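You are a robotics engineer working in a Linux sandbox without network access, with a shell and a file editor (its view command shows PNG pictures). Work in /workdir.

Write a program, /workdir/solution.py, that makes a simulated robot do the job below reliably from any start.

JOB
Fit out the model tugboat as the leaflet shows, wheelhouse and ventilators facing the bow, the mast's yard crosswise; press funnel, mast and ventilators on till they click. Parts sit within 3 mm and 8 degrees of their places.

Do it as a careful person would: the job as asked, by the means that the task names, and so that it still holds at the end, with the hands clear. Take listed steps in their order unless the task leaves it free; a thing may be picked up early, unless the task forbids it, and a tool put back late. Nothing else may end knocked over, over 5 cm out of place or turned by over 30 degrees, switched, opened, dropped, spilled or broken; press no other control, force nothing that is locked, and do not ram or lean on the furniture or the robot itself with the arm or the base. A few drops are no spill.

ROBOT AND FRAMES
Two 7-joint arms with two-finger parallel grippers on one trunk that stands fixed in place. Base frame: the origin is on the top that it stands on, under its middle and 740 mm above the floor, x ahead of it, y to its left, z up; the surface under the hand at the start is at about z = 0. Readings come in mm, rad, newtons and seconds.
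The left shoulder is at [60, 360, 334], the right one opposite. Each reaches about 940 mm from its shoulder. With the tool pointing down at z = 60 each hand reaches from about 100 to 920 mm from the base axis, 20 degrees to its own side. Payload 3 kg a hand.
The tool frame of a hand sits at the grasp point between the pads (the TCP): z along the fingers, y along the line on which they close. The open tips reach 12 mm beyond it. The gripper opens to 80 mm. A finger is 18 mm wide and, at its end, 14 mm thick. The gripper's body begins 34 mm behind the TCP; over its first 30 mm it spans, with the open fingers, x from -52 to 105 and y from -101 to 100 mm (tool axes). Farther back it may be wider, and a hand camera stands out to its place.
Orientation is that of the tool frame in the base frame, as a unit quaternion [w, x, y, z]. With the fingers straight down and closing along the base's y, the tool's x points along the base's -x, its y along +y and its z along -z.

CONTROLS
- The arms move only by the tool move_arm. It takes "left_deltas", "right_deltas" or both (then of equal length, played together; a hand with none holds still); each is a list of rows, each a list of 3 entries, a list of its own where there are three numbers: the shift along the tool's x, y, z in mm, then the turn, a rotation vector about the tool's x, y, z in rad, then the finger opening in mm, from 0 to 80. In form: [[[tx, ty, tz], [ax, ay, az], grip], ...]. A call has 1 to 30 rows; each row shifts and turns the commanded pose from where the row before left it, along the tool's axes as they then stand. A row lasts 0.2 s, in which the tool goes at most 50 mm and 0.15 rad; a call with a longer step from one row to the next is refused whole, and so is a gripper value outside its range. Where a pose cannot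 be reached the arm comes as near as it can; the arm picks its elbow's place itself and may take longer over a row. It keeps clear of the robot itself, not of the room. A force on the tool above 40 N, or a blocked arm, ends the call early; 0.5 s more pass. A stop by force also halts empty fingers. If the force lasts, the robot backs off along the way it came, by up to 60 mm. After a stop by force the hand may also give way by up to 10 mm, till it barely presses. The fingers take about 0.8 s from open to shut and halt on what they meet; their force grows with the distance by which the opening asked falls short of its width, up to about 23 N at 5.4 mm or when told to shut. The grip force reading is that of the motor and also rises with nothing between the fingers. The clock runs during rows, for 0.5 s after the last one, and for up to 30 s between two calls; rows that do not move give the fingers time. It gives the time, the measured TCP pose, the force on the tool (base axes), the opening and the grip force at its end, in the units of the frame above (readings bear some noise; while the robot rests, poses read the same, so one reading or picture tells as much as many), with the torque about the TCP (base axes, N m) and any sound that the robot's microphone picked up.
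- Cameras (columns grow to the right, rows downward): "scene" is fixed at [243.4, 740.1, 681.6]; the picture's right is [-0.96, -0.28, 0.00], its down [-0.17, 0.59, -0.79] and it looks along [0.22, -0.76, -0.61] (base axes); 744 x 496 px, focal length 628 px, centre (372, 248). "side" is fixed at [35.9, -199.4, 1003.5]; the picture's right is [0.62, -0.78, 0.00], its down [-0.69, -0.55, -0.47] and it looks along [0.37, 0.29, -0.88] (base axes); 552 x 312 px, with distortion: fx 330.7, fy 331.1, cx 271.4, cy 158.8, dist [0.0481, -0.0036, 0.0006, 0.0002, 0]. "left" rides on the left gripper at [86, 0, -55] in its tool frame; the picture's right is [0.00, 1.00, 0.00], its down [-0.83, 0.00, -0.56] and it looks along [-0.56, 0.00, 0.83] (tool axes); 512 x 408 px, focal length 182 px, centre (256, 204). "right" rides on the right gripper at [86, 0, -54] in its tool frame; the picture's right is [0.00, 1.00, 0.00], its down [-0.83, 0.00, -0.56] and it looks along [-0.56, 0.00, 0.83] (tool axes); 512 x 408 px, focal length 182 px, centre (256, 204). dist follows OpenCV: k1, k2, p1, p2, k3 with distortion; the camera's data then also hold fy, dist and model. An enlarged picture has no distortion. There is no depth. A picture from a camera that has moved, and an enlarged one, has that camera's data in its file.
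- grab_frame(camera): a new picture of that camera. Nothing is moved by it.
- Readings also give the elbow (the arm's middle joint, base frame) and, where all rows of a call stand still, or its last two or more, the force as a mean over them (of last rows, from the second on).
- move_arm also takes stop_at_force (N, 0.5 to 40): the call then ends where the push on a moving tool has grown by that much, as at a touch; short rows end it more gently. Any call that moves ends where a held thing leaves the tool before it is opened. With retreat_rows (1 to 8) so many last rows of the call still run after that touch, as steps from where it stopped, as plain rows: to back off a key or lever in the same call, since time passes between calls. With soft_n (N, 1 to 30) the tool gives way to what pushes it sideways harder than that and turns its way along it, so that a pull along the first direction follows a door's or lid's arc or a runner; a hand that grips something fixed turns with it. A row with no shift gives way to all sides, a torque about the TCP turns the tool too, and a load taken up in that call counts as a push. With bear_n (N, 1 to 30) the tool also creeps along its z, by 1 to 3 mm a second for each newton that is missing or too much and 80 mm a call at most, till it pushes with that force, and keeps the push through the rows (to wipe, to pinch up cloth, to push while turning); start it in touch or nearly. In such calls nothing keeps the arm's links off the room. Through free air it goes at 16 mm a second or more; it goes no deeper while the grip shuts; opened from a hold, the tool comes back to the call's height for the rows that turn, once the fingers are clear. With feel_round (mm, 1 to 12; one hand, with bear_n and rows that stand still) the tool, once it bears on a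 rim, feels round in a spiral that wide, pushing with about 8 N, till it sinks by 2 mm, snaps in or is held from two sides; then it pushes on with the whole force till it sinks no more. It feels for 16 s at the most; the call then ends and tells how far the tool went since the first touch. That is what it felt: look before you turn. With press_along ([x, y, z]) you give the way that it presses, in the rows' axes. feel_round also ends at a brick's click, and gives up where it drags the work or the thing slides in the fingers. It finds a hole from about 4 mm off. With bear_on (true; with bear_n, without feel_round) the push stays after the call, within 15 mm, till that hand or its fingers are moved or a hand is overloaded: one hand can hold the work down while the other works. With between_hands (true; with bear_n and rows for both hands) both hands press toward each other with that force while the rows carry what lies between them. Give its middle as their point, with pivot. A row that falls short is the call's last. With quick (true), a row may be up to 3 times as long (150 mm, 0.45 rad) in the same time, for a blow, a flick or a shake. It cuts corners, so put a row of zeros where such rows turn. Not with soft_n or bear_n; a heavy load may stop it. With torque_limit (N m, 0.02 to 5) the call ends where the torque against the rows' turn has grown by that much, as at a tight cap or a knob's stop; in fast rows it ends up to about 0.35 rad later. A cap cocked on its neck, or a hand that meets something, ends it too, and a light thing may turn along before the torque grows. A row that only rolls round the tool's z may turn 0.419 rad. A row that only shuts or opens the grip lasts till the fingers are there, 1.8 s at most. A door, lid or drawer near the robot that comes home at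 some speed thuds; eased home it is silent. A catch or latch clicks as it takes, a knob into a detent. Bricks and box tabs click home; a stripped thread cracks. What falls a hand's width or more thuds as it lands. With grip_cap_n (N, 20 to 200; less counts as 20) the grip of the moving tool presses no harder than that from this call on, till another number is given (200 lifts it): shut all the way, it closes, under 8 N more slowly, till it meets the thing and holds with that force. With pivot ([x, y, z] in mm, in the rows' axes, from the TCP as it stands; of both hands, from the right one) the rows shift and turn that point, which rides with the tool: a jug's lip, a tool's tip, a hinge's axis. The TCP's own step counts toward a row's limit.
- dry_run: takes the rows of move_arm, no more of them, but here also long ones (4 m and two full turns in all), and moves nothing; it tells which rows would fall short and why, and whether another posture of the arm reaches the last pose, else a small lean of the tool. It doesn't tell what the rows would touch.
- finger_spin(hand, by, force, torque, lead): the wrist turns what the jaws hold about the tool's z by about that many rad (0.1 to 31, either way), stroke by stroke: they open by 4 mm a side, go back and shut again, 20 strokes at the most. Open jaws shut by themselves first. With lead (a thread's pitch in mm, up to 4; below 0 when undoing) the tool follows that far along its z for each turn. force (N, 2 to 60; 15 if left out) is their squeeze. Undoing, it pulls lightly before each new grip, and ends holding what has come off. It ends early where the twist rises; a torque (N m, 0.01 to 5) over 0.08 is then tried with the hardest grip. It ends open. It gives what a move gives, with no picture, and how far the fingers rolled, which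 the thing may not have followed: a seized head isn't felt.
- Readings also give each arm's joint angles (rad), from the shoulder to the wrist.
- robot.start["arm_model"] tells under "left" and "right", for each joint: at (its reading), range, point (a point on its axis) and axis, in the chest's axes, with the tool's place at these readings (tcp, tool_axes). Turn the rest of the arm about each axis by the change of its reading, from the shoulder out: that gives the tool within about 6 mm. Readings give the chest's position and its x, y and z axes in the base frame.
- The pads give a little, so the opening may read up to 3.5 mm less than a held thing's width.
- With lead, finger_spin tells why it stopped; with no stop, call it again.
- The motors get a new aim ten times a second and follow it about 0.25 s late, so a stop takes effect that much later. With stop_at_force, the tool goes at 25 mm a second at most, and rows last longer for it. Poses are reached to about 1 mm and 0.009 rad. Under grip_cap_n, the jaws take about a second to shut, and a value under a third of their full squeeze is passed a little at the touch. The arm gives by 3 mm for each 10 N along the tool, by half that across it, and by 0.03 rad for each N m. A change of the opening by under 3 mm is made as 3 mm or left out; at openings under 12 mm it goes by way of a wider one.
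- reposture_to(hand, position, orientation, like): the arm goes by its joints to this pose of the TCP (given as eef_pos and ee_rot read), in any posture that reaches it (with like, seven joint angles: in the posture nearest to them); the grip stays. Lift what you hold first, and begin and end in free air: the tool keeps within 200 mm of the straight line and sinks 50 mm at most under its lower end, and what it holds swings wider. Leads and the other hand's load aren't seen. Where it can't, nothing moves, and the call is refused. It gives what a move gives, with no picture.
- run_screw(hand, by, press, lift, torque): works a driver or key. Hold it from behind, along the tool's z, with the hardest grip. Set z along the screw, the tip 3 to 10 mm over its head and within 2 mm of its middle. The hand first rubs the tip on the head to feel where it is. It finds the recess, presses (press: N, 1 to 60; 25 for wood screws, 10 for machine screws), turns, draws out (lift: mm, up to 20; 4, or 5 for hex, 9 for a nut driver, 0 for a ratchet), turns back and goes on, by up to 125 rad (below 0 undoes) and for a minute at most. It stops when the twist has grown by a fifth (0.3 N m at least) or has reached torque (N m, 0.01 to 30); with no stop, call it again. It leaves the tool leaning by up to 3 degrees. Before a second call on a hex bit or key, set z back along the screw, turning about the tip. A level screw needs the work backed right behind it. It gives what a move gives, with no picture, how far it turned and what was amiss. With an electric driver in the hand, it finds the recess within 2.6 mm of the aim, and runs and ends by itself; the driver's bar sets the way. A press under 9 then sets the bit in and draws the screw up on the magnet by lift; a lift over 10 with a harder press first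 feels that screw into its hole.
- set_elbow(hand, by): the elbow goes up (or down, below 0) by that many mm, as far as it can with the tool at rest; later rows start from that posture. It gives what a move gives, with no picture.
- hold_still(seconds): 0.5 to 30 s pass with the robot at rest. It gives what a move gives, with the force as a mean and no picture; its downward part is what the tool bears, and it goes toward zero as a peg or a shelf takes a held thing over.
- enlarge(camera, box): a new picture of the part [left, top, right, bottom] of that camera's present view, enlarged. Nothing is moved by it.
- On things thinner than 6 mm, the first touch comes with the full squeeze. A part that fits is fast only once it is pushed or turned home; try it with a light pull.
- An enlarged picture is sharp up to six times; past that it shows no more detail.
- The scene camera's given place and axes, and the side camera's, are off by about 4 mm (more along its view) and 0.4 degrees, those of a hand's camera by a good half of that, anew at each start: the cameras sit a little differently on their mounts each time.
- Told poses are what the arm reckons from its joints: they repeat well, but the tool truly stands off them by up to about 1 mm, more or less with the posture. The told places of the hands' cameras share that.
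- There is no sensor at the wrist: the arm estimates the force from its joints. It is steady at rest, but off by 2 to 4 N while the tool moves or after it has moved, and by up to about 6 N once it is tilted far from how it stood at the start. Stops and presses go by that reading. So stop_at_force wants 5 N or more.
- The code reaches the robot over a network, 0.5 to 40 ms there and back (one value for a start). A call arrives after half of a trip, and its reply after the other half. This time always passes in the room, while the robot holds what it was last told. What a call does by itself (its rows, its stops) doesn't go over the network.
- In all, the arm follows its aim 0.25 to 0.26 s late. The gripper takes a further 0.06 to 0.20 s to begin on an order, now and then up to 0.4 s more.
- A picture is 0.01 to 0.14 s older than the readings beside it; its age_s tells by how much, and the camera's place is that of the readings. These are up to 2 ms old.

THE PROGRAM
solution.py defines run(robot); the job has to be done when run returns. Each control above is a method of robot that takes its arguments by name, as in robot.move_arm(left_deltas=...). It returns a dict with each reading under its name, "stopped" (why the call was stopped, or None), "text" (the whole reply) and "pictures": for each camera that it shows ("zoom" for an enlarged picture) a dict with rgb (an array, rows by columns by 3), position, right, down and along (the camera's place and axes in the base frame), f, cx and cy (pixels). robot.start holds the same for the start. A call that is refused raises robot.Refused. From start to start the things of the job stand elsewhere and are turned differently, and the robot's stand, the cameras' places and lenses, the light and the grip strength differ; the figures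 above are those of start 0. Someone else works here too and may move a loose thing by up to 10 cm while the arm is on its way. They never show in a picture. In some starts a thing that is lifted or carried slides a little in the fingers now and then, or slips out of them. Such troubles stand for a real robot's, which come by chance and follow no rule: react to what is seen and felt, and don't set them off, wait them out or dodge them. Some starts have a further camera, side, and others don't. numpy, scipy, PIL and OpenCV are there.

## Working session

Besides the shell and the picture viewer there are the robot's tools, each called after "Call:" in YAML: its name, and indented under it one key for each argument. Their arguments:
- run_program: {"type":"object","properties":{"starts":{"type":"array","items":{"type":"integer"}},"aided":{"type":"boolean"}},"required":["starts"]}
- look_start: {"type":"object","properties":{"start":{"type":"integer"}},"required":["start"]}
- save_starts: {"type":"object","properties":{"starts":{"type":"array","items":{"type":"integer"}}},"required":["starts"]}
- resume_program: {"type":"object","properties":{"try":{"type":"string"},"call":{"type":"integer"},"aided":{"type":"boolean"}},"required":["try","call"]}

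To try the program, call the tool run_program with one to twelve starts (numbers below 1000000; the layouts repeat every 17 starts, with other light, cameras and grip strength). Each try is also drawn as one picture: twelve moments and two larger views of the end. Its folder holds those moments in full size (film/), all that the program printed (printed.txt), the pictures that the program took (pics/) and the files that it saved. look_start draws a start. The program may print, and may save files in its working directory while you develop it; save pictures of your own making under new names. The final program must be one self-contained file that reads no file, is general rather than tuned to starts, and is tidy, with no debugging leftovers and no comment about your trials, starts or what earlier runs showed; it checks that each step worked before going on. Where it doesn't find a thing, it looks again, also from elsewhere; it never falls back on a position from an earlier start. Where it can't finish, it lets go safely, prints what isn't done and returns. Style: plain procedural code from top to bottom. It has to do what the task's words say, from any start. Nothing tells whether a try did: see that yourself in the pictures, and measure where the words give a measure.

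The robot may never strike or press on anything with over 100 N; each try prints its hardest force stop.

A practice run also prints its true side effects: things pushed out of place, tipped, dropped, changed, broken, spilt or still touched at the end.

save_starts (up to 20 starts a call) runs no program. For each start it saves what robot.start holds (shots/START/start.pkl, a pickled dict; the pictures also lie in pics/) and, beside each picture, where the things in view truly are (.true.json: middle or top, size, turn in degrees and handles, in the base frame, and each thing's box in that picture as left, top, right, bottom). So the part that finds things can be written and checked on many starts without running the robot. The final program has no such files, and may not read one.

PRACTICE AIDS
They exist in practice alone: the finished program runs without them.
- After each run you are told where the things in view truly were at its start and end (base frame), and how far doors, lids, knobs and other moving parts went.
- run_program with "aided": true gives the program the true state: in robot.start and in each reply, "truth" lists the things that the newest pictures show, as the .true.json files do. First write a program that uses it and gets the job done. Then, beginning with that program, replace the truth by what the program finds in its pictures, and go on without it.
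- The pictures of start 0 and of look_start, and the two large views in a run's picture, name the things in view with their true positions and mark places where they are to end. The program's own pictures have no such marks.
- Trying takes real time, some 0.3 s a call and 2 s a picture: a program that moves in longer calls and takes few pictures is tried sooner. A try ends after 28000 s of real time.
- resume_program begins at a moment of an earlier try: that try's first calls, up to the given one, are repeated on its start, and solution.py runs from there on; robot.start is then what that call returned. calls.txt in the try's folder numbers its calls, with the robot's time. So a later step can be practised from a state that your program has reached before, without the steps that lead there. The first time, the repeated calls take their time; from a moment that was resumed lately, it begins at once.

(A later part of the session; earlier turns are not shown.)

```bash
cd /workdir && cat src/50_arms.py src/55_move.py src/60_look.py
```

```text
# ---------------------------------------------------------------- the arms

HANDS = ("left", "right")
ARMS = {}  # the joints and the camera of each arm
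NOW = {}  # the latest readings
DOWN = turn(Y, 180)
LINK_RADIUS = 62
CAMERA = np.array([86, 0, -55])  # about where a camera sits in the tool frame


def learn_joints(hand):
    chest, told = frame(np.transpose(NOW["chest axes"]), NOW["chest position"]), NOW["arm_model"][hand]
    low, high = np.transpose(told["range"])
    return dict(at=np.array(told["at"]), low=low, high=high, point=carry(chest, told["point"]),
                axis=unit(told["axis"]) @ chest[:3, :3].T, tool=chest @ frame(np.transpose(told["tool_axes"]), told["tcp"]),
                failed=[])


def tool_pose(hand):
    return frame(Rotation.from_quat(np.roll(NOW[hand + "_ee_rot"], -1)).as_matrix(), NOW[hand + "_eef_pos"])


def posture_of(hand):
    return np.array(NOW[hand + "_joint angles"], float)


def forward(hand, postures):
    """Tool poses, joint places and joint axes for rows of joint angles."""
    arm, places, axes = ARMS[hand], [], []
    moved = np.tile(np.eye(4), (len(postures), 1, 1))
    for point, axis, angle in zip(arm["point"], arm["axis"], (postures - arm["at"]).T):
        places.append(moved[:, :3, :3] @ point + moved[:, :3, 3])
        axes.append(moved[:, :3, :3] @ axis)
        moved[:, :3, :3] = moved[:, :3, :3] @ Rotation.from_rotvec(np.outer(angle, axis)).as_matrix()
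        moved[:, :3, 3] = places[-1] - moved[:, :3, :3] @ point
    return moved @ arm["tool"], np.stack(places, 1), np.stack(axes, 1)


def solve(hand, goals, seeds, rounds=36):
    """Joint angles near the seeds that put the tool on the goals, and whether they do."""
    arm, postures = ARMS[hand], np.array(seeds, float)
    for left in range(rounds, 0, -1):
        tools, places, axes = forward(hand, postures)
        error = np.c_[(goals[:, :3, 3] - tools[:, :3, 3]) / 300, rotvec(goals[:, :3, :3] @ tools[:, :3, :3].transpose(0, 2, 1))]
        slopes = np.concatenate([np.cross(axes, tools[:, None, :3, 3] - places) / 300, axes], 2)
        drift = 0.3 * (np.clip(postures, arm["low"] + 0.5, arm["high"] - 0.5) - postures)
        drift[:, 2] += 0.3 * (seeds[:, 2] - postures[:, 2])
        drift *= left > 8
        square = slopes.transpose(0, 2, 1) @ slopes + 1e-3 * np.eye(6)
        step = drift + (slopes @ np.linalg.solve(square, (error - (drift[:, None] @ slopes)[:, 0])[..., None]))[..., 0]
        postures = np.clip(postures + step / np.maximum(1, np.abs(step).max(1, keepdims=True) / 0.4), arm["low"], arm["high"])
    return postures, np.linalg.norm(error, axis=1) < 3e-3


def link_balls(hand, postures):
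    """The middles of balls that cover an arm from its elbow to its wrist."""
    tools, places, axes = forward(hand, postures)
    balls = [places[:, joint] + 60 * s * axes[:, joint] for joint in (3, 5) for s in SIDES]
    balls += [places[:, 3] + part * (places[:, 5] - places[:, 3]) for part in np.linspace(0, 1, 6)]
    return np.stack(balls + [tools[:, :3, 3] - back * tools[:, :3, 2] for back in (170, 230)], 1)


def arm_clearance(hand, postures, surroundings):
    """How far the links stay off the room and the things in it."""
    balls = link_balls(hand, postures)
    walls, dots = surroundings
    gaps = np.minimum(distances(walls, balls.reshape(-1, 3)).min(1), cKDTree(dots[::5]).query(balls.reshape(-1, 3))[0])
    return gaps.reshape(balls.shape[:2]).min(1) - LINK_RADIUS


def strain(hand, postures):
    """How awkward postures are: near a joint's end, stretched out, or with a straight wrist or a low elbow."""
    arm = ARMS[hand]
    spare = np.minimum(postures - arm["low"], arm["high"] - postures)
    spare[:, 3] = np.minimum(spare[:, 3] + 0.05, postures[:, 3] - 0.55)
    spare[:, 5] = np.minimum(spare[:, 5], postures[:, 5] - 0.1)
    cost = 12 * (np.clip(0.45 - spare, 0, 1) ** 2).sum(1) + 0.5 * postures[:, 2] ** 2 + 0.08 * postures[:, 4] ** 2
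    return np.where(spare.min(1) > 0.03, cost + 40 * np.clip(0.13 - spare.min(1), 0, 1), np.inf)


def postures_for(hand, ways, surroundings):
    """For ways of a few near tool poses each, the best posture at each way's last pose, and its cost."""
    ways = np.asarray(ways)
    seeds = np.array([(-0.8 * elbow, 0.3, elbow, 2.0, wrist, 1.2, roll) for elbow, wrist in
                      ((0, 0), (0, 1.4), (0, -1.4), (0.7, -1), (-0.7, 1), (0.7, 1), (-0.7, -1)) for roll in (-2.6, -0.8, 1.0)])
    postures = np.tile(seeds, (len(ways), 1))
    goals = np.repeat(ways, len(seeds), 0)
    outward = goals[:, 0, :2, 3] - 190 * goals[:, 0, :2, 2] - ARMS[hand]["point"][0, :2]
    postures[:, 0] += np.arctan2(outward[:, 1], outward[:, 0]) * ARMS[hand]["axis"][0, 2]
    costs = np.zeros(len(goals))
    for k in range(ways.shape[1]):
        alive = np.isfinite(costs)
        if alive.any():
            postures[alive], reached = solve(hand, goals[alive, k], postures[alive], 14 if k else 36)
            gaps = arm_clearance(hand, postures[alive], surroundings)
            cost = strain(hand, postures[alive]) + 0.25 * np.clip(26 - gaps, 0, None)
            costs[alive] = np.maximum(costs[alive], np.where(reached & (gaps > 10), cost, np.inf))
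    costs += 0.04 * np.abs(postures - posture_of(hand)).max(1)
    for failed in ARMS[hand]["failed"]:
        costs += 3 * (np.abs(postures - failed).max(1) < 0.4)
    best = costs.reshape(len(ways), -1).argmin(1) + len(seeds) * np.arange(len(ways))
    return postures[best], costs[best]


# ---------------------------------------------------------------- moving

LOAD = {}  # the pose of a held part in the tool frame, by the part's name
PARKING, PARKING_RISE = np.array([305, 410, 530]), 150


class Setback(Exception):
    """A step did not work."""


def act(call, **arguments):
    """Makes a call to the robot, keeps the readings and returns why it stopped early, if it did."""
    NOW.update(call(**arguments))
    calllog(arguments)  #DEV
    if LOAD and not any(holding(hand) for hand in HANDS):
        del PLACES[LOAD.popitem()[0]]
        raise Setback("it has left the fingers")
    return NOW["stopped"]


def holding(hand):
    return ARMS[hand]["grip"] == 0 and NOW[hand + "_finger_gap"] > 1.5


def glide(robot, hand, goal, step=25, **options):
    """Moves the tool straight to a pose, by that many mm a row at most."""
    here = tool_pose(hand)
    way, spin = (inverse(here) @ goal)[:3, 3], rotvec(here[:3, :3].T @ goal[:3, :3])
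    count = int(min(max(np.linalg.norm(way) / step, np.linalg.norm(spin) / 0.08), 29)) + 1
    rows = [[Rotation.from_rotvec(-spin * k / count).apply(way / count).tolist(), (spin / count).tolist(), ARMS[hand]["grip"]]
            for k in range(count)]
    return act(robot.move_arm, **{hand + "_deltas": rows}, **options)


def set_grip(robot, hand, opening):
    ARMS[hand]["grip"] = float(opening)
    act(robot.move_arm, **{hand + "_deltas": [[[0, 0, 0], [0, 0, 0], float(opening)]] * 3})


def tool_clearance(hand, tool, surroundings, enough):
    """How far a hand and its load stay off their surroundings."""
    gap = clearance(hand_body(round(NOW[hand + "_finger_gap"])), tool, surroundings, enough)
    for name, held in LOAD.items():
        gap = clearance(SHAPES[kind_of(name)], tool @ held, surroundings, gap) if holding(hand) else gap
    return gap


def scene_for_travel(hand):
    """The scene with the other arm in it, and with a layer over the table for parts that may have been moved."""
    other = HANDS[hand == "left"]
    balls = link_balls(other, posture_of(other)[None])[0]
    pieces = [box("", *(ball[:, None] + (-LINK_RADIUS - 25, LINK_RADIUS + 25))) for ball in balls]
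    pieces += [("", carry(tool_pose(other), hand_body(80)["corners"])), box("", (-900, 1200), (-1200, 1200), (0, 55))]
    return room(pieces), scene(*LOAD)[1]


def lifted(hand, posture, surroundings):
    """The posture raised straight up till the hand is well clear of everything, or as far as it goes."""
    tools = np.array([shift(0, 0, rise) for rise in range(0, 200, 15)]) @ forward(hand, posture[None])[0]
    postures, reached = solve(hand, tools, np.tile(posture, (len(tools), 1)), 14)
    options = [(tool_clearance(hand, tool, surroundings, 35), raised) for tool, raised in zip(tools[reached], postures[reached])]
    return max(options, key=lambda option: option[0], default=(0, posture))


def leg_is_clear(hand, start, end, surroundings, margin):
    postures = np.linspace(start, end, int(np.abs(end - start).max() / 0.04) + 3)[1:-1]
    return arm_clearance(hand, postures, surroundings).min() > min(margin, 12) and all(
        tool_clearance(hand, tool, surroundings, margin) >= margin for tool in np.random.permutation(forward(hand, postures)[0]))


def route(hand, start, end, surroundings, margin):
    """Postures between which the arm can swing straight from start to end; none if there is no free way."""
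    middle, arm = (start + end) / 2, ARMS[hand]
    raised = [middle - rise * np.array((0, 1, 0, 0.2, 0, -1.2, 0)) for rise in (0, 0.1, -0.1, 0.25, 0.45)]
    others = raised[1] + np.random.normal(size=(600, 7)) * np.outer(np.linspace(0.05, 0.6, 600), (1, 1, 1, 1, 2, 1, 2))
    for via in np.clip(np.r_[raised, others], arm["low"] + 0.1, arm["high"] - 0.1):
        if leg_is_clear(hand, via, start, surroundings, margin) and leg_is_clear(hand, via, end, surroundings, margin):
            return [start, end] if (via == middle).all() else [start, via, end]
    return []


def reposture(robot, hand, posture):
    """Swings an arm a short way by its joints; False if it does not get there."""
    tools = forward(hand, np.linspace(posture_of(hand), posture, 5)[1:])[0]
    try:
        return not act(robot.reposture_to, hand=hand, position=tools[-1, :3, 3].tolist(), like=posture.tolist(),
                       orientation=np.roll(Rotation.from_matrix(tools[-1, :3, :3]).as_quat(), 1).tolist())
    except robot.Refused:  # straight moves may come nearer to the robot itself
        note("! refused", hand, tools[-1], posture, "from", posture_of(hand))  #DEV
        return not any(glide(robot, hand, tool, 15) for tool in tools) and np.abs(posture_of(hand) - posture).max() < 0.5


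def swing_to(robot, hand, posture):
    """Takes an arm to a posture: straight up, across through free air, and straight down. True if it gets there."""
    surroundings = scene_for_travel(hand)
    (first, start), (last, end) = lifted(hand, posture_of(hand), surroundings), lifted(hand, posture, surroundings)
    stops = route(hand, start, end, surroundings, min(25, first - 4, last - 4))
    steps = [step for a, b in zip(stops, stops[1:])
             for step in np.linspace(a, b, int((np.abs(b - a) / (0.7, 0.5, 0.7, 0.7, 1.2, 0.9, 2)).max()) + 2)[1:]]
    here, raised, goal = forward(hand, np.array([posture_of(hand), start, posture]))[0]
    rise = (raised - here)[2, 3]
    if (not stops or (rise > 5 and glide(robot, hand, shift(0, 0, rise) @ tool_pose(hand)))
            or not all(reposture(robot, hand, step) for step in steps) or glide(robot, hand, goal, 15)
            or np.linalg.norm((tool_pose(hand) - goal)[:3, 3]) > 12):
        note("! no way", hand, len(stops), first, last, goal, posture)  #DEV
        ARMS[hand]["failed"].append(posture)
        return False
    return True


def parked(hand):
    return tool_pose(hand)[2, 3] > PARKING[2] - 30 and tool_pose(hand)[0, 3] < PARKING[0] + 30


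def park(robot, hand):
    """Draws a hand back in front of its own shoulder, and raises it there, where no shelf is overhead."""
    top = shift(*PARKING * (1, 1 if hand == "left" else -1, 1)) @ DOWN
    for _ in range(3):
        if not parked(hand) and swing_to(robot, hand, postures_for(hand, [[top, shift(0, 0, -PARKING_RISE) @ top]], scene(*LOAD))[0][0]):
            glide(robot, hand, top, 45)


def travel(robot, hand, posture):
    park(robot, HANDS[hand == "left"])
    if parked(hand):
        glide(robot, hand, shift(0, 0, -PARKING_RISE) @ tool_pose(hand), 45)
    return swing_to(robot, hand, posture)


def travel_to_best(robot, ways, costs, hands=HANDS):
    """Takes a hand to the end of the way that suits an arm best; returns the hand and the way."""
    for _ in range(4 if len(ways) else 0):
        surroundings, options = scene(*LOAD), []
        for hand in hands:
            postures, strains = postures_for(hand, ways, surroundings)
            options += zip(strains + costs, [hand] * len(ways), postures, ways)
        cost, hand, posture, way = min(options, key=lambda option: option[0])
        if np.isfinite(cost) and travel(robot, hand, posture):
            return hand, way
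    raise Setback("no arm gets there")
# ---------------------------------------------------------------- looking

PARTS = ("deckhouse", "wheelhouse", "funnel", "vent 1", "vent 2", "winch", "lifeboat", "mast")


def camera_pose(picture):
    axes = np.transpose([picture["right"], picture["down"], picture["along"]])
    return frame(Rotation.from_matrix(axes).as_matrix(), picture["position"])


def learn_camera(hand):
    picture = NOW["pictures"][hand]
    return dict(camera=inverse(tool_pose(hand)) @ camera_pose(picture), f=picture["f"],
                centre=np.array([picture["cx"], picture["cy"]]), size=np.array(picture["rgb"].shape[1::-1]))


def view_from(hand, tool):
    """What a hand's camera takes in with the tool in a pose, without the picture."""
    arm = ARMS[hand]
    camera, fingers = tool @ arm["camera"], solid(hand_pieces(NOW[hand + "_finger_gap"])[:9])
    return dict(to_camera=inverse(camera), eye=camera[:3, 3], f=arm["f"], centre=arm["centre"], size=arm["size"],
                tool=tool, hands=[(fingers, tool)])


def look(robot, hand, points=None):
    """A view from a hand's camera, enlarged as far as it still shows the points."""
    arm = ARMS[hand]
    size, spots = arm["size"], np.array([(0, 0), arm["size"]])
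    if points is not None:
        spots = np.clip(project(view_from(hand, tool_pose(hand)), points)[0], 0, size)
    share = np.clip((np.ptp(spots, axis=0) / size).max(), 1 / 6, 1)
    corner = np.clip((spots.min(0) + spots.max(0) - share * size) / 2, 0, (1 - share) * size)
    reply = robot.enlarge(camera=hand, box=np.r_[corner, corner + share * size].astype(int).tolist())
    if DEVLOG["n"] < 1: note(list(reply), reply["text"])  #DEV
    NOW.update(reply)
    picture = NOW["pictures"]["zoom"]
    image = cv2.GaussianBlur(picture["rgb"].astype(np.float32), (0, 0), 1)
    tool, tint = frame(camera_pose(picture)[:3, :3] @ arm["camera"][:3, :3].T, tool_pose(hand)[:3, 3]), tints(image)
    if "green" not in arm and (tint[..., 0] < -0.15).mean() > 0.03:
        arm["green"] = np.median(tint[tint[..., 0] < -0.15], axis=0)
    view = dict(view_from(hand, tool), image=image, tint=tint - arm.get("green", 0), f=picture["f"],
                centre=np.array([picture["cx"], picture["cy"]]) - 0.5, size=np.array(image.shape[1::-1]))
    keep(view, hand)  #DEV
    return view


def surround(shape, pose, margin):
    """Points that frame a shape with a margin."""
    corners = carry(pose, shape["corners"])
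    return np.concatenate([corners + s * margin * axis for s in SIDES for axis in np.eye(3)])


def calibrate(robot, hand):
    """Finds how a camera really sits on its hand, from where it sees the open fingers."""
    fingers = model(finger_pieces(81.2), 1)
    view = dict(look(robot, hand, surround(fingers, tool_pose(hand), 6)), hands=[])
    fits = [fit(fingers, view["tool"] @ shift(*start), [view], (), (4, 3, 2, 1.5, 1), leeway(3, 0), 0.001)
            for start in ((0, 0, 0), (2, 0, 3), (-2, 0, -3), (0, 3, 0), (0, -3, 0))]
    pose, share = max(fits, key=lambda result: result[1])
    if share > 0.4:
        ARMS[hand]["camera"] = inverse(pose) @ view["tool"] @ ARMS[hand]["camera"]
    note("mount", hand, ARMS[hand]["camera"][:3, 3], share)  #DEV


def patches(mask):
    """The pixels of the largest patches in a mask."""
    _, labels, stats, _ = cv2.connectedComponentsWithStats(cv2.morphologyEx(mask.astype(np.uint8), cv2.MORPH_OPEN, np.ones((3, 3))))
    areas = np.r_[0, stats[1:, cv2.CC_STAT_AREA]]
    return np.argwhere((areas > 0.15 * areas.max())[labels])[:, ::-1]


def outline_of(view, mask, z):
    """The pose, with x along it, and the length of the rectangle round patches that lie at a height."""
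    spots = patches(mask)
    if len(spots) < 100:
        return np.eye(4), 0
    centre, sides, angle = cv2.minAreaRect(on_level(view, spots, z)[:, :2].astype(np.float32))
    return shift(*centre, z) @ turn(Z, (angle + 90 * (sides[1] > sides[0])) % 180), max(sides)


def find_board_and_hull(view):
    """Notes where the board and the hull are; False if the view does not show both."""
    board, length = outline_of(view, likeness(view["tint"], TINTS["board"]) > 0.3, BOARD_HEIGHT)
    if abs(length - 2 * BOARD_HALF[1]) > 40:
        return False
    board = fit(model(board_pieces()[:1], 6), board @ shift(0, 0, -BOARD_HEIGHT) @ turn(Z, -90), [view], (), (12, 8, 5, 4),
                leeway((10, 10, 0), (0, 0, 3)), 0.001)[0]
    over = np.abs(carry(inverse(board), on_level(view, pixels(view), DECK_HEIGHT))[:, :2]) < BOARD_HALF - (0, 60)
    hull, length = outline_of(view, (likeness(view["tint"], TINTS["deck"]) > 0.3) & over.all(1).reshape(view["image"].shape[:2]), DECK_HEIGHT)
    hull, share = max((fit(SHAPES["hull"], hull @ turn(Z, angle) @ shift(along, 0, 0), [view], (), (12, 8, 5, 3), leeway((10, 10, 0), (0, 0, 5)), 0.001)
                       for angle in (0, 180) for along in (-12, 0, 12)), key=lambda result: result[1])
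    note("board", board[:3, 3], board[1, 0], "hull", length, hull[:3, 3], hull[0, 0], share)  #DEV
    if share > 0.45:
        PLACES.update(board=board, hull=PLACES.get("hull", hull))
        move_boat("hull", hull)
    return share > 0.45


def get_bearings(robot):
    """Has each camera look over the whole board, to learn its colours and its mount and to find the hull."""
    for hand, side in zip(HANDS, SIDES):
        set_grip(robot, hand, 80)
        for x, y in ((340, 60 * side), (380, 200 * side), (380, -80 * side)):
            travel_to_best(robot, [[shift(x, y, 335) @ turn(Y, 10) @ DOWN]], 0, [hand])
            calibrate(robot, hand)
            view = look(robot, hand)
            if "green" in ARMS[hand] and find_board_and_hull(view):
                break
    if "hull" not in PLACES:
        raise Setback("the hull was not found")


def overview(robot, place, tilt):
    """Views of the ground round a place, from high above."""
    hand, _ = travel_to_best(robot, [[shift(place[0] + 42, place[1], 310) @ turn(Y, tilt) @ DOWN]], 0)
    return [look(robot, hand, [(place[0] + x, place[1] + y, 0) for x in xs for y in (-half, half)])
            for xs, half in (((-130, 190), 200), ((-215, -20), 130), ((-40, 190), 140))]


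def survey(robot, attempt):
    """Views of the board and the table round it, from other places at each attempt."""
    offset, tilt = ((0, 20), (-60, 5), (70, 25))[attempt % 3]
    views = [view for y in (-270, -90, 270, 90) for view in overview(robot, carry(PLACES["board"], (offset / 2, y + offset, 0)), tilt)]
    move_boat("hull", fit(SHAPES["hull"], PLACES["hull"], views, things("hull"), (4, 3, 2, 1.5), leeway(3, (0, 0, 1)), 1)[0])
    card = model(leaflet_pieces(), 4)
    pose, share = max((fit(card, PLACES["board"] @ shift(x, y, 0), views, things(), (12, 8, 5, 3), leeway((10, 10, 0), (0, 0, 3)), 0.5)
                       for x in (160, 178) for y in range(-80, 81, 16)), key=lambda result: result[1])
    note("leaflet", share, inverse(PLACES["board"]) @ pose)  #DEV
    if share > 0.55:
        PLACES["leaflet"] = pose
    return views


def viewpoints(name):
    """Pairs of tool poses, side by side, from which a part can be seen closely, and a cost for each pair."""
    shape, surroundings, ways, costs = SHAPES[kind_of(name)], scene(), [], []
    middle, skin = carry(PLACES[name], shape["middle"]), carry(PLACES[name], shape["skin"][:30])
    for heading in range(0, 360, 45):
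        for tilt in (0, -20, 20, 40):
            for distance in (125, 170, 230):
                aimed = shift(*middle) @ turn(Z, heading) @ turn(Y, tilt) @ DOWN @ shift(0, 0, -distance)
                pair = [aimed @ shift(0, 40 * s, 0) for s in SIDES]
                if all(clearance(hand_body(80), tool, surroundings) >= 25 for tool in (aimed, *pair)):
                    covered = sum(hidden(body, carry(inverse(pose) @ tool, CAMERA), carry(inverse(pose), skin), 0).mean()
                                  for body, pose in things(name) for tool in pair)
                    ways.append(pair)
                    costs.append(distance / 100 + 0.3 * (tilt < 0) + 0.8 * (tilt > 30) + 3 * covered)
                    break
    return ways, np.array(costs)


def inspect(robot, name):
    """Looks at a loose part closely from two sides and notes its exact pose; forgets it if it is not there."""
    kind, pose = kind_of(name), PLACES[name]
    try:
        hand, pair = travel_to_best(robot, *viewpoints(name))
    except Setback:
        del PLACES[name]
        return False
    views = [look(robot, hand, surround(SHAPES[kind], pose, 16))]
    glide(robot, hand, pair[0])
    views.append(look(robot, hand, surround(SHAPES[kind], pose, 16)))
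    del PLACES[name]
    score, pose = recognise(kind, views, floor_under(carry(pose, bulk(kind))), 16, things(), [pose])
    if score > 0.2:
        score, pose = polish(kind, pose, views, things())
    note("inspect", name, score, pose)  #DEV
    show(name + "_inspect", views, [(SHAPES[kind], pose)], things())  #DEV
    if score > 0.45:
        PLACES[name] = pose
    return name in PLACES


def find_parts(robot, names):
    """Looks for those of the parts whose places are not known, again from elsewhere if need be."""
    for attempt in range(3):
        missing = sorted((name for name in names if name not in PLACES), key=lambda name: list(SIGNS).index(kind_of(name)))
        views = survey(robot, attempt) if missing else []
        for name in missing:
            for pose in islice(search(kind_of(name), views, things()), 4):
                PLACES[name] = pose
                if inspect(robot, name):
                    break
```

```bash
cd /workdir && cat src/70_plan.py
```

```text
# ---------------------------------------------------------------- choosing how to take a part and where to put it

# What each part goes on, where, and the turns about its upright axis that leave it the same.
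SEATS = dict(deckhouse=("hull", [(10, 0, 0)], [0]), wheelhouse=("deckhouse", [(43, 0, 26)], [0]),
             funnel=("deckhouse", [(-8, 0, 26)], range(0, 360, 30)), vent=("deckhouse", [(-49, -15, 26), (-49, 15, 26)], [0]),
             winch=("hull", [(-80, 0, 0)], [0, 180]), lifeboat=("hull", [(-122, 0, 0)], [0]), mast=("hull", [(106, 0, 0)], [0, 180]))

# How each part can be held: the closing direction (None round the upright axis), the width, the middle and a cost.
GRIPS = dict(deckhouse=[(Y, 52, (0, 0, 12), 0), (Y, 52, (22, 0, 12), 0.5), (Y, 52, (-22, 0, 12), 0.5), (Z, 26, (14, 0, 13), 1),
                        (None, 10, (-8, 0, 30.5), 2)],
             wheelhouse=[(Y, 40, (0, 0, 20), 0), (X, 34, (0, 0, 20), 0.3), (Z, 38.5, (0, 14, 19.2), 1), (Z, 38.5, (0, -14, 19.2), 1)],
             winch=[(Y, 34, (0, 0, 19), 0), (X, 16, (0, 0, 20.6), 1)],
             lifeboat=[(X, 24, (0, 0, 23), 0), (X, 24, (0, 5, 23), 0.2), (X, 24, (0, -5, 23), 0.2), (Y, 60, (0, 0, 23), 1.5)],
             funnel=[(None, 28, (0, 0, 36), 0), (None, 28, (0, 0, 48), 0.2), (None, 28, (0, 0, 26), 0.4), (Z, 68, (0, 0, 34), 1.5)],
             vent=[(None, 13, (0, 0, 10.5), 0), (None, 13, (0, 0, 12), 0.1), (Y, 18, (3, 0, 28), 0.6), (Z, 38, (2, 0, 19), 1)],
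             mast=[(None, 12.5, (0, 0, 26), 0), (None, 12.5, (0, 0, 32), 0.3), (None, 7, (0, 0, 50), 1)])
FAIR = 4  # the cost up to which a move is good enough
RELEASE = 4.5  # how much wider than a part the fingers open to let it go


def seats(name):
    """The poses in which a part may end, leaving out those that another part has taken."""
    carrier, places, turns = SEATS[kind_of(name)]
    poses = [PLACES[carrier] @ shift(*place) @ turn(Z, angle) for place in places for angle in turns]
    return [pose for pose in poses if all(np.linalg.norm((pose - other)[:3, 3]) > 8 for _, other in things(name, "hull", "deckhouse"))]


def stands(name):
    """For each side that a part can rest on, the present one first, poses on free spots where it can be taken anew."""
    kind = kind_of(name)
    reach = BOARD_HALF - SHAPES[kind]["radius"] * 0.8
    spots = carry(PLACES["board"], [(x, y, BOARD_HEIGHT) for x in np.linspace(-reach[0], 0, 6) for y in np.linspace(-0.7, 0.7, 15) * reach[1]])
    free = cKDTree(scene(name)[1][:, :2]).query(spots[:, :2])[0] - SHAPES[kind]["radius"]
    merit = np.minimum(free, 70) - 0.1 * np.linalg.norm(spots[:, :2] - (320, 0), axis=1)
    first = spots[merit.argmax()]
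    second = spots[(merit - 99 * (np.linalg.norm(spots - first, axis=1) < 80)).argmax()]
    alike = [[(angle_between((rest @ turn(Z, angle))[2, :3], PLACES[name][2, :3]), rest @ turn(Z, angle)) for angle in SEATS[kind][2]]
             for rest in RESTS[kind]]
    rests = [rest for _, rest in sorted((min(poses, key=first_of) for poses in alike), key=first_of)]
    groups = [[shift(*spot) @ turn(Z, heading) @ rest for spot in (first, second) for heading in range(0, 360, 30)] for rest in rests]
    if kind == "vent":  # too short to be stood up on the board, as the hand would touch it
        groups[1:] = [[PLACES["hull"] @ shift(-101, y, 0) @ turn(Z, heading) for y in (0, 20) for heading in range(0, 360, 30)]]
    return groups


def grasps(kind, pose):
    """Ways to hold a part that lies in a pose: the cost, the width and the tool's poses in its frame, deepest first."""
    up = pose[2, :3]
    for closing, width, middle, cost in GRIPS[kind]:
        if closing is not None:
            closings = [closing]
        elif abs(up[2]) < 0.7:
            closings = [carry(turn(Z, angle), unit(np.cross(up, Z))) for angle in (0, -7, 7, -14, 14)]
        else:
            closings = [carry(turn(Z, angle), Y) for angle in range(0, 180, 15)]
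        for across in [s * c for c in closings for s in SIDES if abs(c @ up) < 0.4]:
            for pitch in np.arange(-55, 56, 5 if abs(up[2]) < 0.7 else 11):
                ahead = carry(turn(across, pitch), unit((up @ across) * across - up))
                axes = np.c_[np.cross(across, ahead), across, ahead]
                yield (cost + 0.3 * (pitch / 45) ** 2 + 3 * (across @ up) ** 2, width,
                       [frame(axes, middle - depth * ahead) for depth in (1, 4, 6, 7.5, 9)])


def view_cost(tool):
    """A cost for a tool pose that leans far over or has its camera low."""
    return (angle_between(tool[:3, 2], -Z) / 75) ** 2 + max(0, 1 - (tool[2, :3] @ CAMERA) / 50) ** 2


def room_to_put(tool, width, surroundings):
    """How far the hand stays off other things as it comes down with a part, lets go and draws back."""
    gap = clearance(hand_body(width + RELEASE, 50), tool, surroundings, 5) + 0.5
    for rise in (8, 16, 30):
        gap = clearance(hand_body(width - 1), shift(0, 0, rise) @ tool, surroundings, gap) if gap > 0 else gap
    return gap


def room_to_take(kind, pose, grasp, width, surroundings):
    """The widest useful opening for a grasp and how far the hand then stays off everything."""
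    alone = surroundings[0], carry(pose, SHAPES[kind]["dots"])
    if clearance(hand_body(width + 3), pose @ grasp, alone, 1) < 0.6:
        return width, 0
    options = [(width + extra, clearance(hand_body(width + extra, 70), pose @ grasp, (alone[0], np.r_[alone[1], surroundings[1]]), extra / 3))
               for extra in (14, 8, 5)]
    return max(options, key=lambda option: option[1])


def choices(name, pose, goals, surroundings):
    """Yields the moves of a part to the goals that keep the hand clear at both ends, the likely best first."""
    kind, pairs, taking = kind_of(name), [], {}
    for index, (cost, width, depths) in enumerate(grasps(kind, pose)):
        pairs += [(cost + view_cost(goal @ depths[0]), index, width, depths, goal) for goal in goals if goal[2, :3] @ depths[0][:3, 2] < -0.05]
    for cost, index, width, depths, goal in sorted(pairs, key=lambda pair: pair[0]):
        options = []
        for depth, grasp in enumerate(depths):
            if (index, depth) not in taking:
                taking[index, depth] = room_to_take(kind, pose, grasp, width, surroundings)
            opening, first = taking[index, depth]
            second = room_to_put(goal @ grasp, width, surroundings) if first > 0.6 else 0
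            if second > 0.4:
                options.append(dict(cost=cost + 0.03 * depth ** 2 + 0.6 / first + 0.6 / second, grasp=grasp, width=width, opening=opening, goal=goal))
                if min(first, second) > 3:
                    break
        if options:
            yield min(options, key=lambda option: option["cost"])


def way_in(tool):
    """The poses that the hand passes to take a part, ending with the one that it comes from."""
    return [tool, shift(0, 0, 60) @ tool, tool @ shift(0, 0, -70)]


def way_down(tool):
    """The poses that the hand passes to put a part down, ending with the one that it comes from."""
    return [tool, tool @ shift(0, 0, -50), shift(0, 0, 50) @ tool]


def plan(name, pose, goals, slack=0):
    """The best move of a part from a pose to one of the goals, with the hand that makes it; None if there is none.

    With slack, the part may be let go that far above the goal.
    """
    surroundings, found = scene(name), []
    raised = [shift(0, 0, slack) @ goal for goal in goals]
    moves = choices(name, pose, raised, (room(columns(113)), surroundings[1]))  # the robot keeps its hands that far off
    for _ in range(8):
        batch = list(islice(moves, 30))
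        for hand in HANDS if batch else ():
            costs = postures_for(hand, [way_down(move["goal"] @ move["grasp"]) for move in batch], surroundings)[1]
            left = [dict(move, hand=hand, cost=move["cost"] + cost) for move, cost in zip(batch, costs) if np.isfinite(cost)]
            if left:
                postures, costs = postures_for(hand, [way_in(pose @ move["grasp"]) for move in left], surroundings)
                found += [dict(move, posture=posture, cost=move["cost"] + cost, goal=shift(0, 0, -slack) @ move["goal"])
                          for move, posture, cost in zip(left, postures, costs) if np.isfinite(cost)]
        if any(move["cost"] < FAIR for move in found):
            break
    return min(found, key=lambda move: move["cost"], default=None)


def next_move(name, patient):
    """The move that takes a part to its seat, or else to a spot from where it can better be taken there."""
    kind, pose = kind_of(name), PLACES[name]
    direct = plan(name, pose, seats(name))
    if direct and (direct["cost"] < FAIR + 1 or not patient):
        return dict(direct, final=True)
    options = [(direct["cost"], dict(direct, final=True))] if direct else []
    for goals in stands(name):
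        for _ in range(5):
            move = plan(name, pose, goals, 3)
            if not move:
                break
            onward = plan(name, move["goal"], seats(name))
            turned = angle_between(move["goal"][2, :3], pose[2, :3]) > 45
            moved = np.linalg.norm(carry(move["goal"], bulk(kind)) - carry(pose, bulk(kind))) > 40
            if onward or turned or moved:
                options.append((max(move["cost"], onward["cost"]) + 1.5 if onward else 100 - turned, dict(move, final=False)))
            if onward and onward["cost"] < FAIR:
                return min(options, key=lambda option: option[0])[1]
            goals = [goal for goal in goals if gap_between(kind, goal, move["goal"]) > SHAPES[kind]["radius"] / 2]
    return min(options, key=lambda option: option[0], default=(0, None))[1]


def fingertip_poses(name, spots):
    """Tool poses in which the shut fingers rest on top of a part at one of some spots, each with a cost."""
    tips, surroundings = np.concatenate([points for _, points in finger_pieces(0)]), (room(columns(113)), scene()[1])
    for spot, cost in spots:
        for tilt in (0, 20, -20, 40):
            for heading in range(0, 360, 30):
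                rot = turn(Z, heading) @ turn(Y, tilt) @ DOWN
                points = carry(rot, tips)
                tool = shift(*spot - points[points[:, 2] < points[:, 2].min() + 0.5].mean(0)) @ rot
                if clearance(hand_body(0), shift(0, 0, 2) @ tool, surroundings, 1) > 0.5:
                    yield tool, cost + abs(tilt) / 30


def ways_to_drag(name):
    """For a part that cannot be taken where it lies: ways of a fingertip that draws it into the open, and their costs."""
    kind, pose = kind_of(name), PLACES[name]
    shape, surroundings = SHAPES[kind], (room(columns(113)), scene(name)[1])
    skin, spots, ways, costs = carry(pose, shape["skin"]), [], [], []
    for point in skin[np.argsort(np.linalg.norm(shape["skin"] - bulk(kind), axis=1))]:
        near = skin[np.linalg.norm(skin[:, :2] - point[:2], axis=1) < 8]
        if point[2] > near[:, 2].max() - 1 and all(np.linalg.norm(point - spot) > 20 for spot, _ in spots):
            spots.append((point, np.linalg.norm(point - carry(pose, bulk(kind))) / 30))
    tools = list(fingertip_poses(name, spots[:4]))
    for step in [shift(*carry(turn(Z, angle), length * X)) for angle in range(0, 360, 30) for length in (35, 70)]:
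        path = [shift(*part * step[:3, 3]) for part in (0.1, 0.3, 0.5, 0.75, 1)]
        if all(clearance(shape, shift(0, 0, 3) @ along @ pose, surroundings, 1) > 0 for along in path):
            count = sum(room_to_take(kind, step @ pose, depths[3], width, surroundings)[1] > 1 for _, width, depths in list(grasps(kind, pose))[::5])
            for tool, cost in tools:
                if all(clearance(hand_body(0), along @ tool, surroundings, 2) > 1 for along in path[1:]):
                    ways.append([step @ tool, tool, shift(0, 0, 60) @ tool])
                    costs.append(cost + 20 / (count + 2))
    best = np.argsort(costs)[:600]
    return [ways[k] for k in best], np.array(costs)[best]
```

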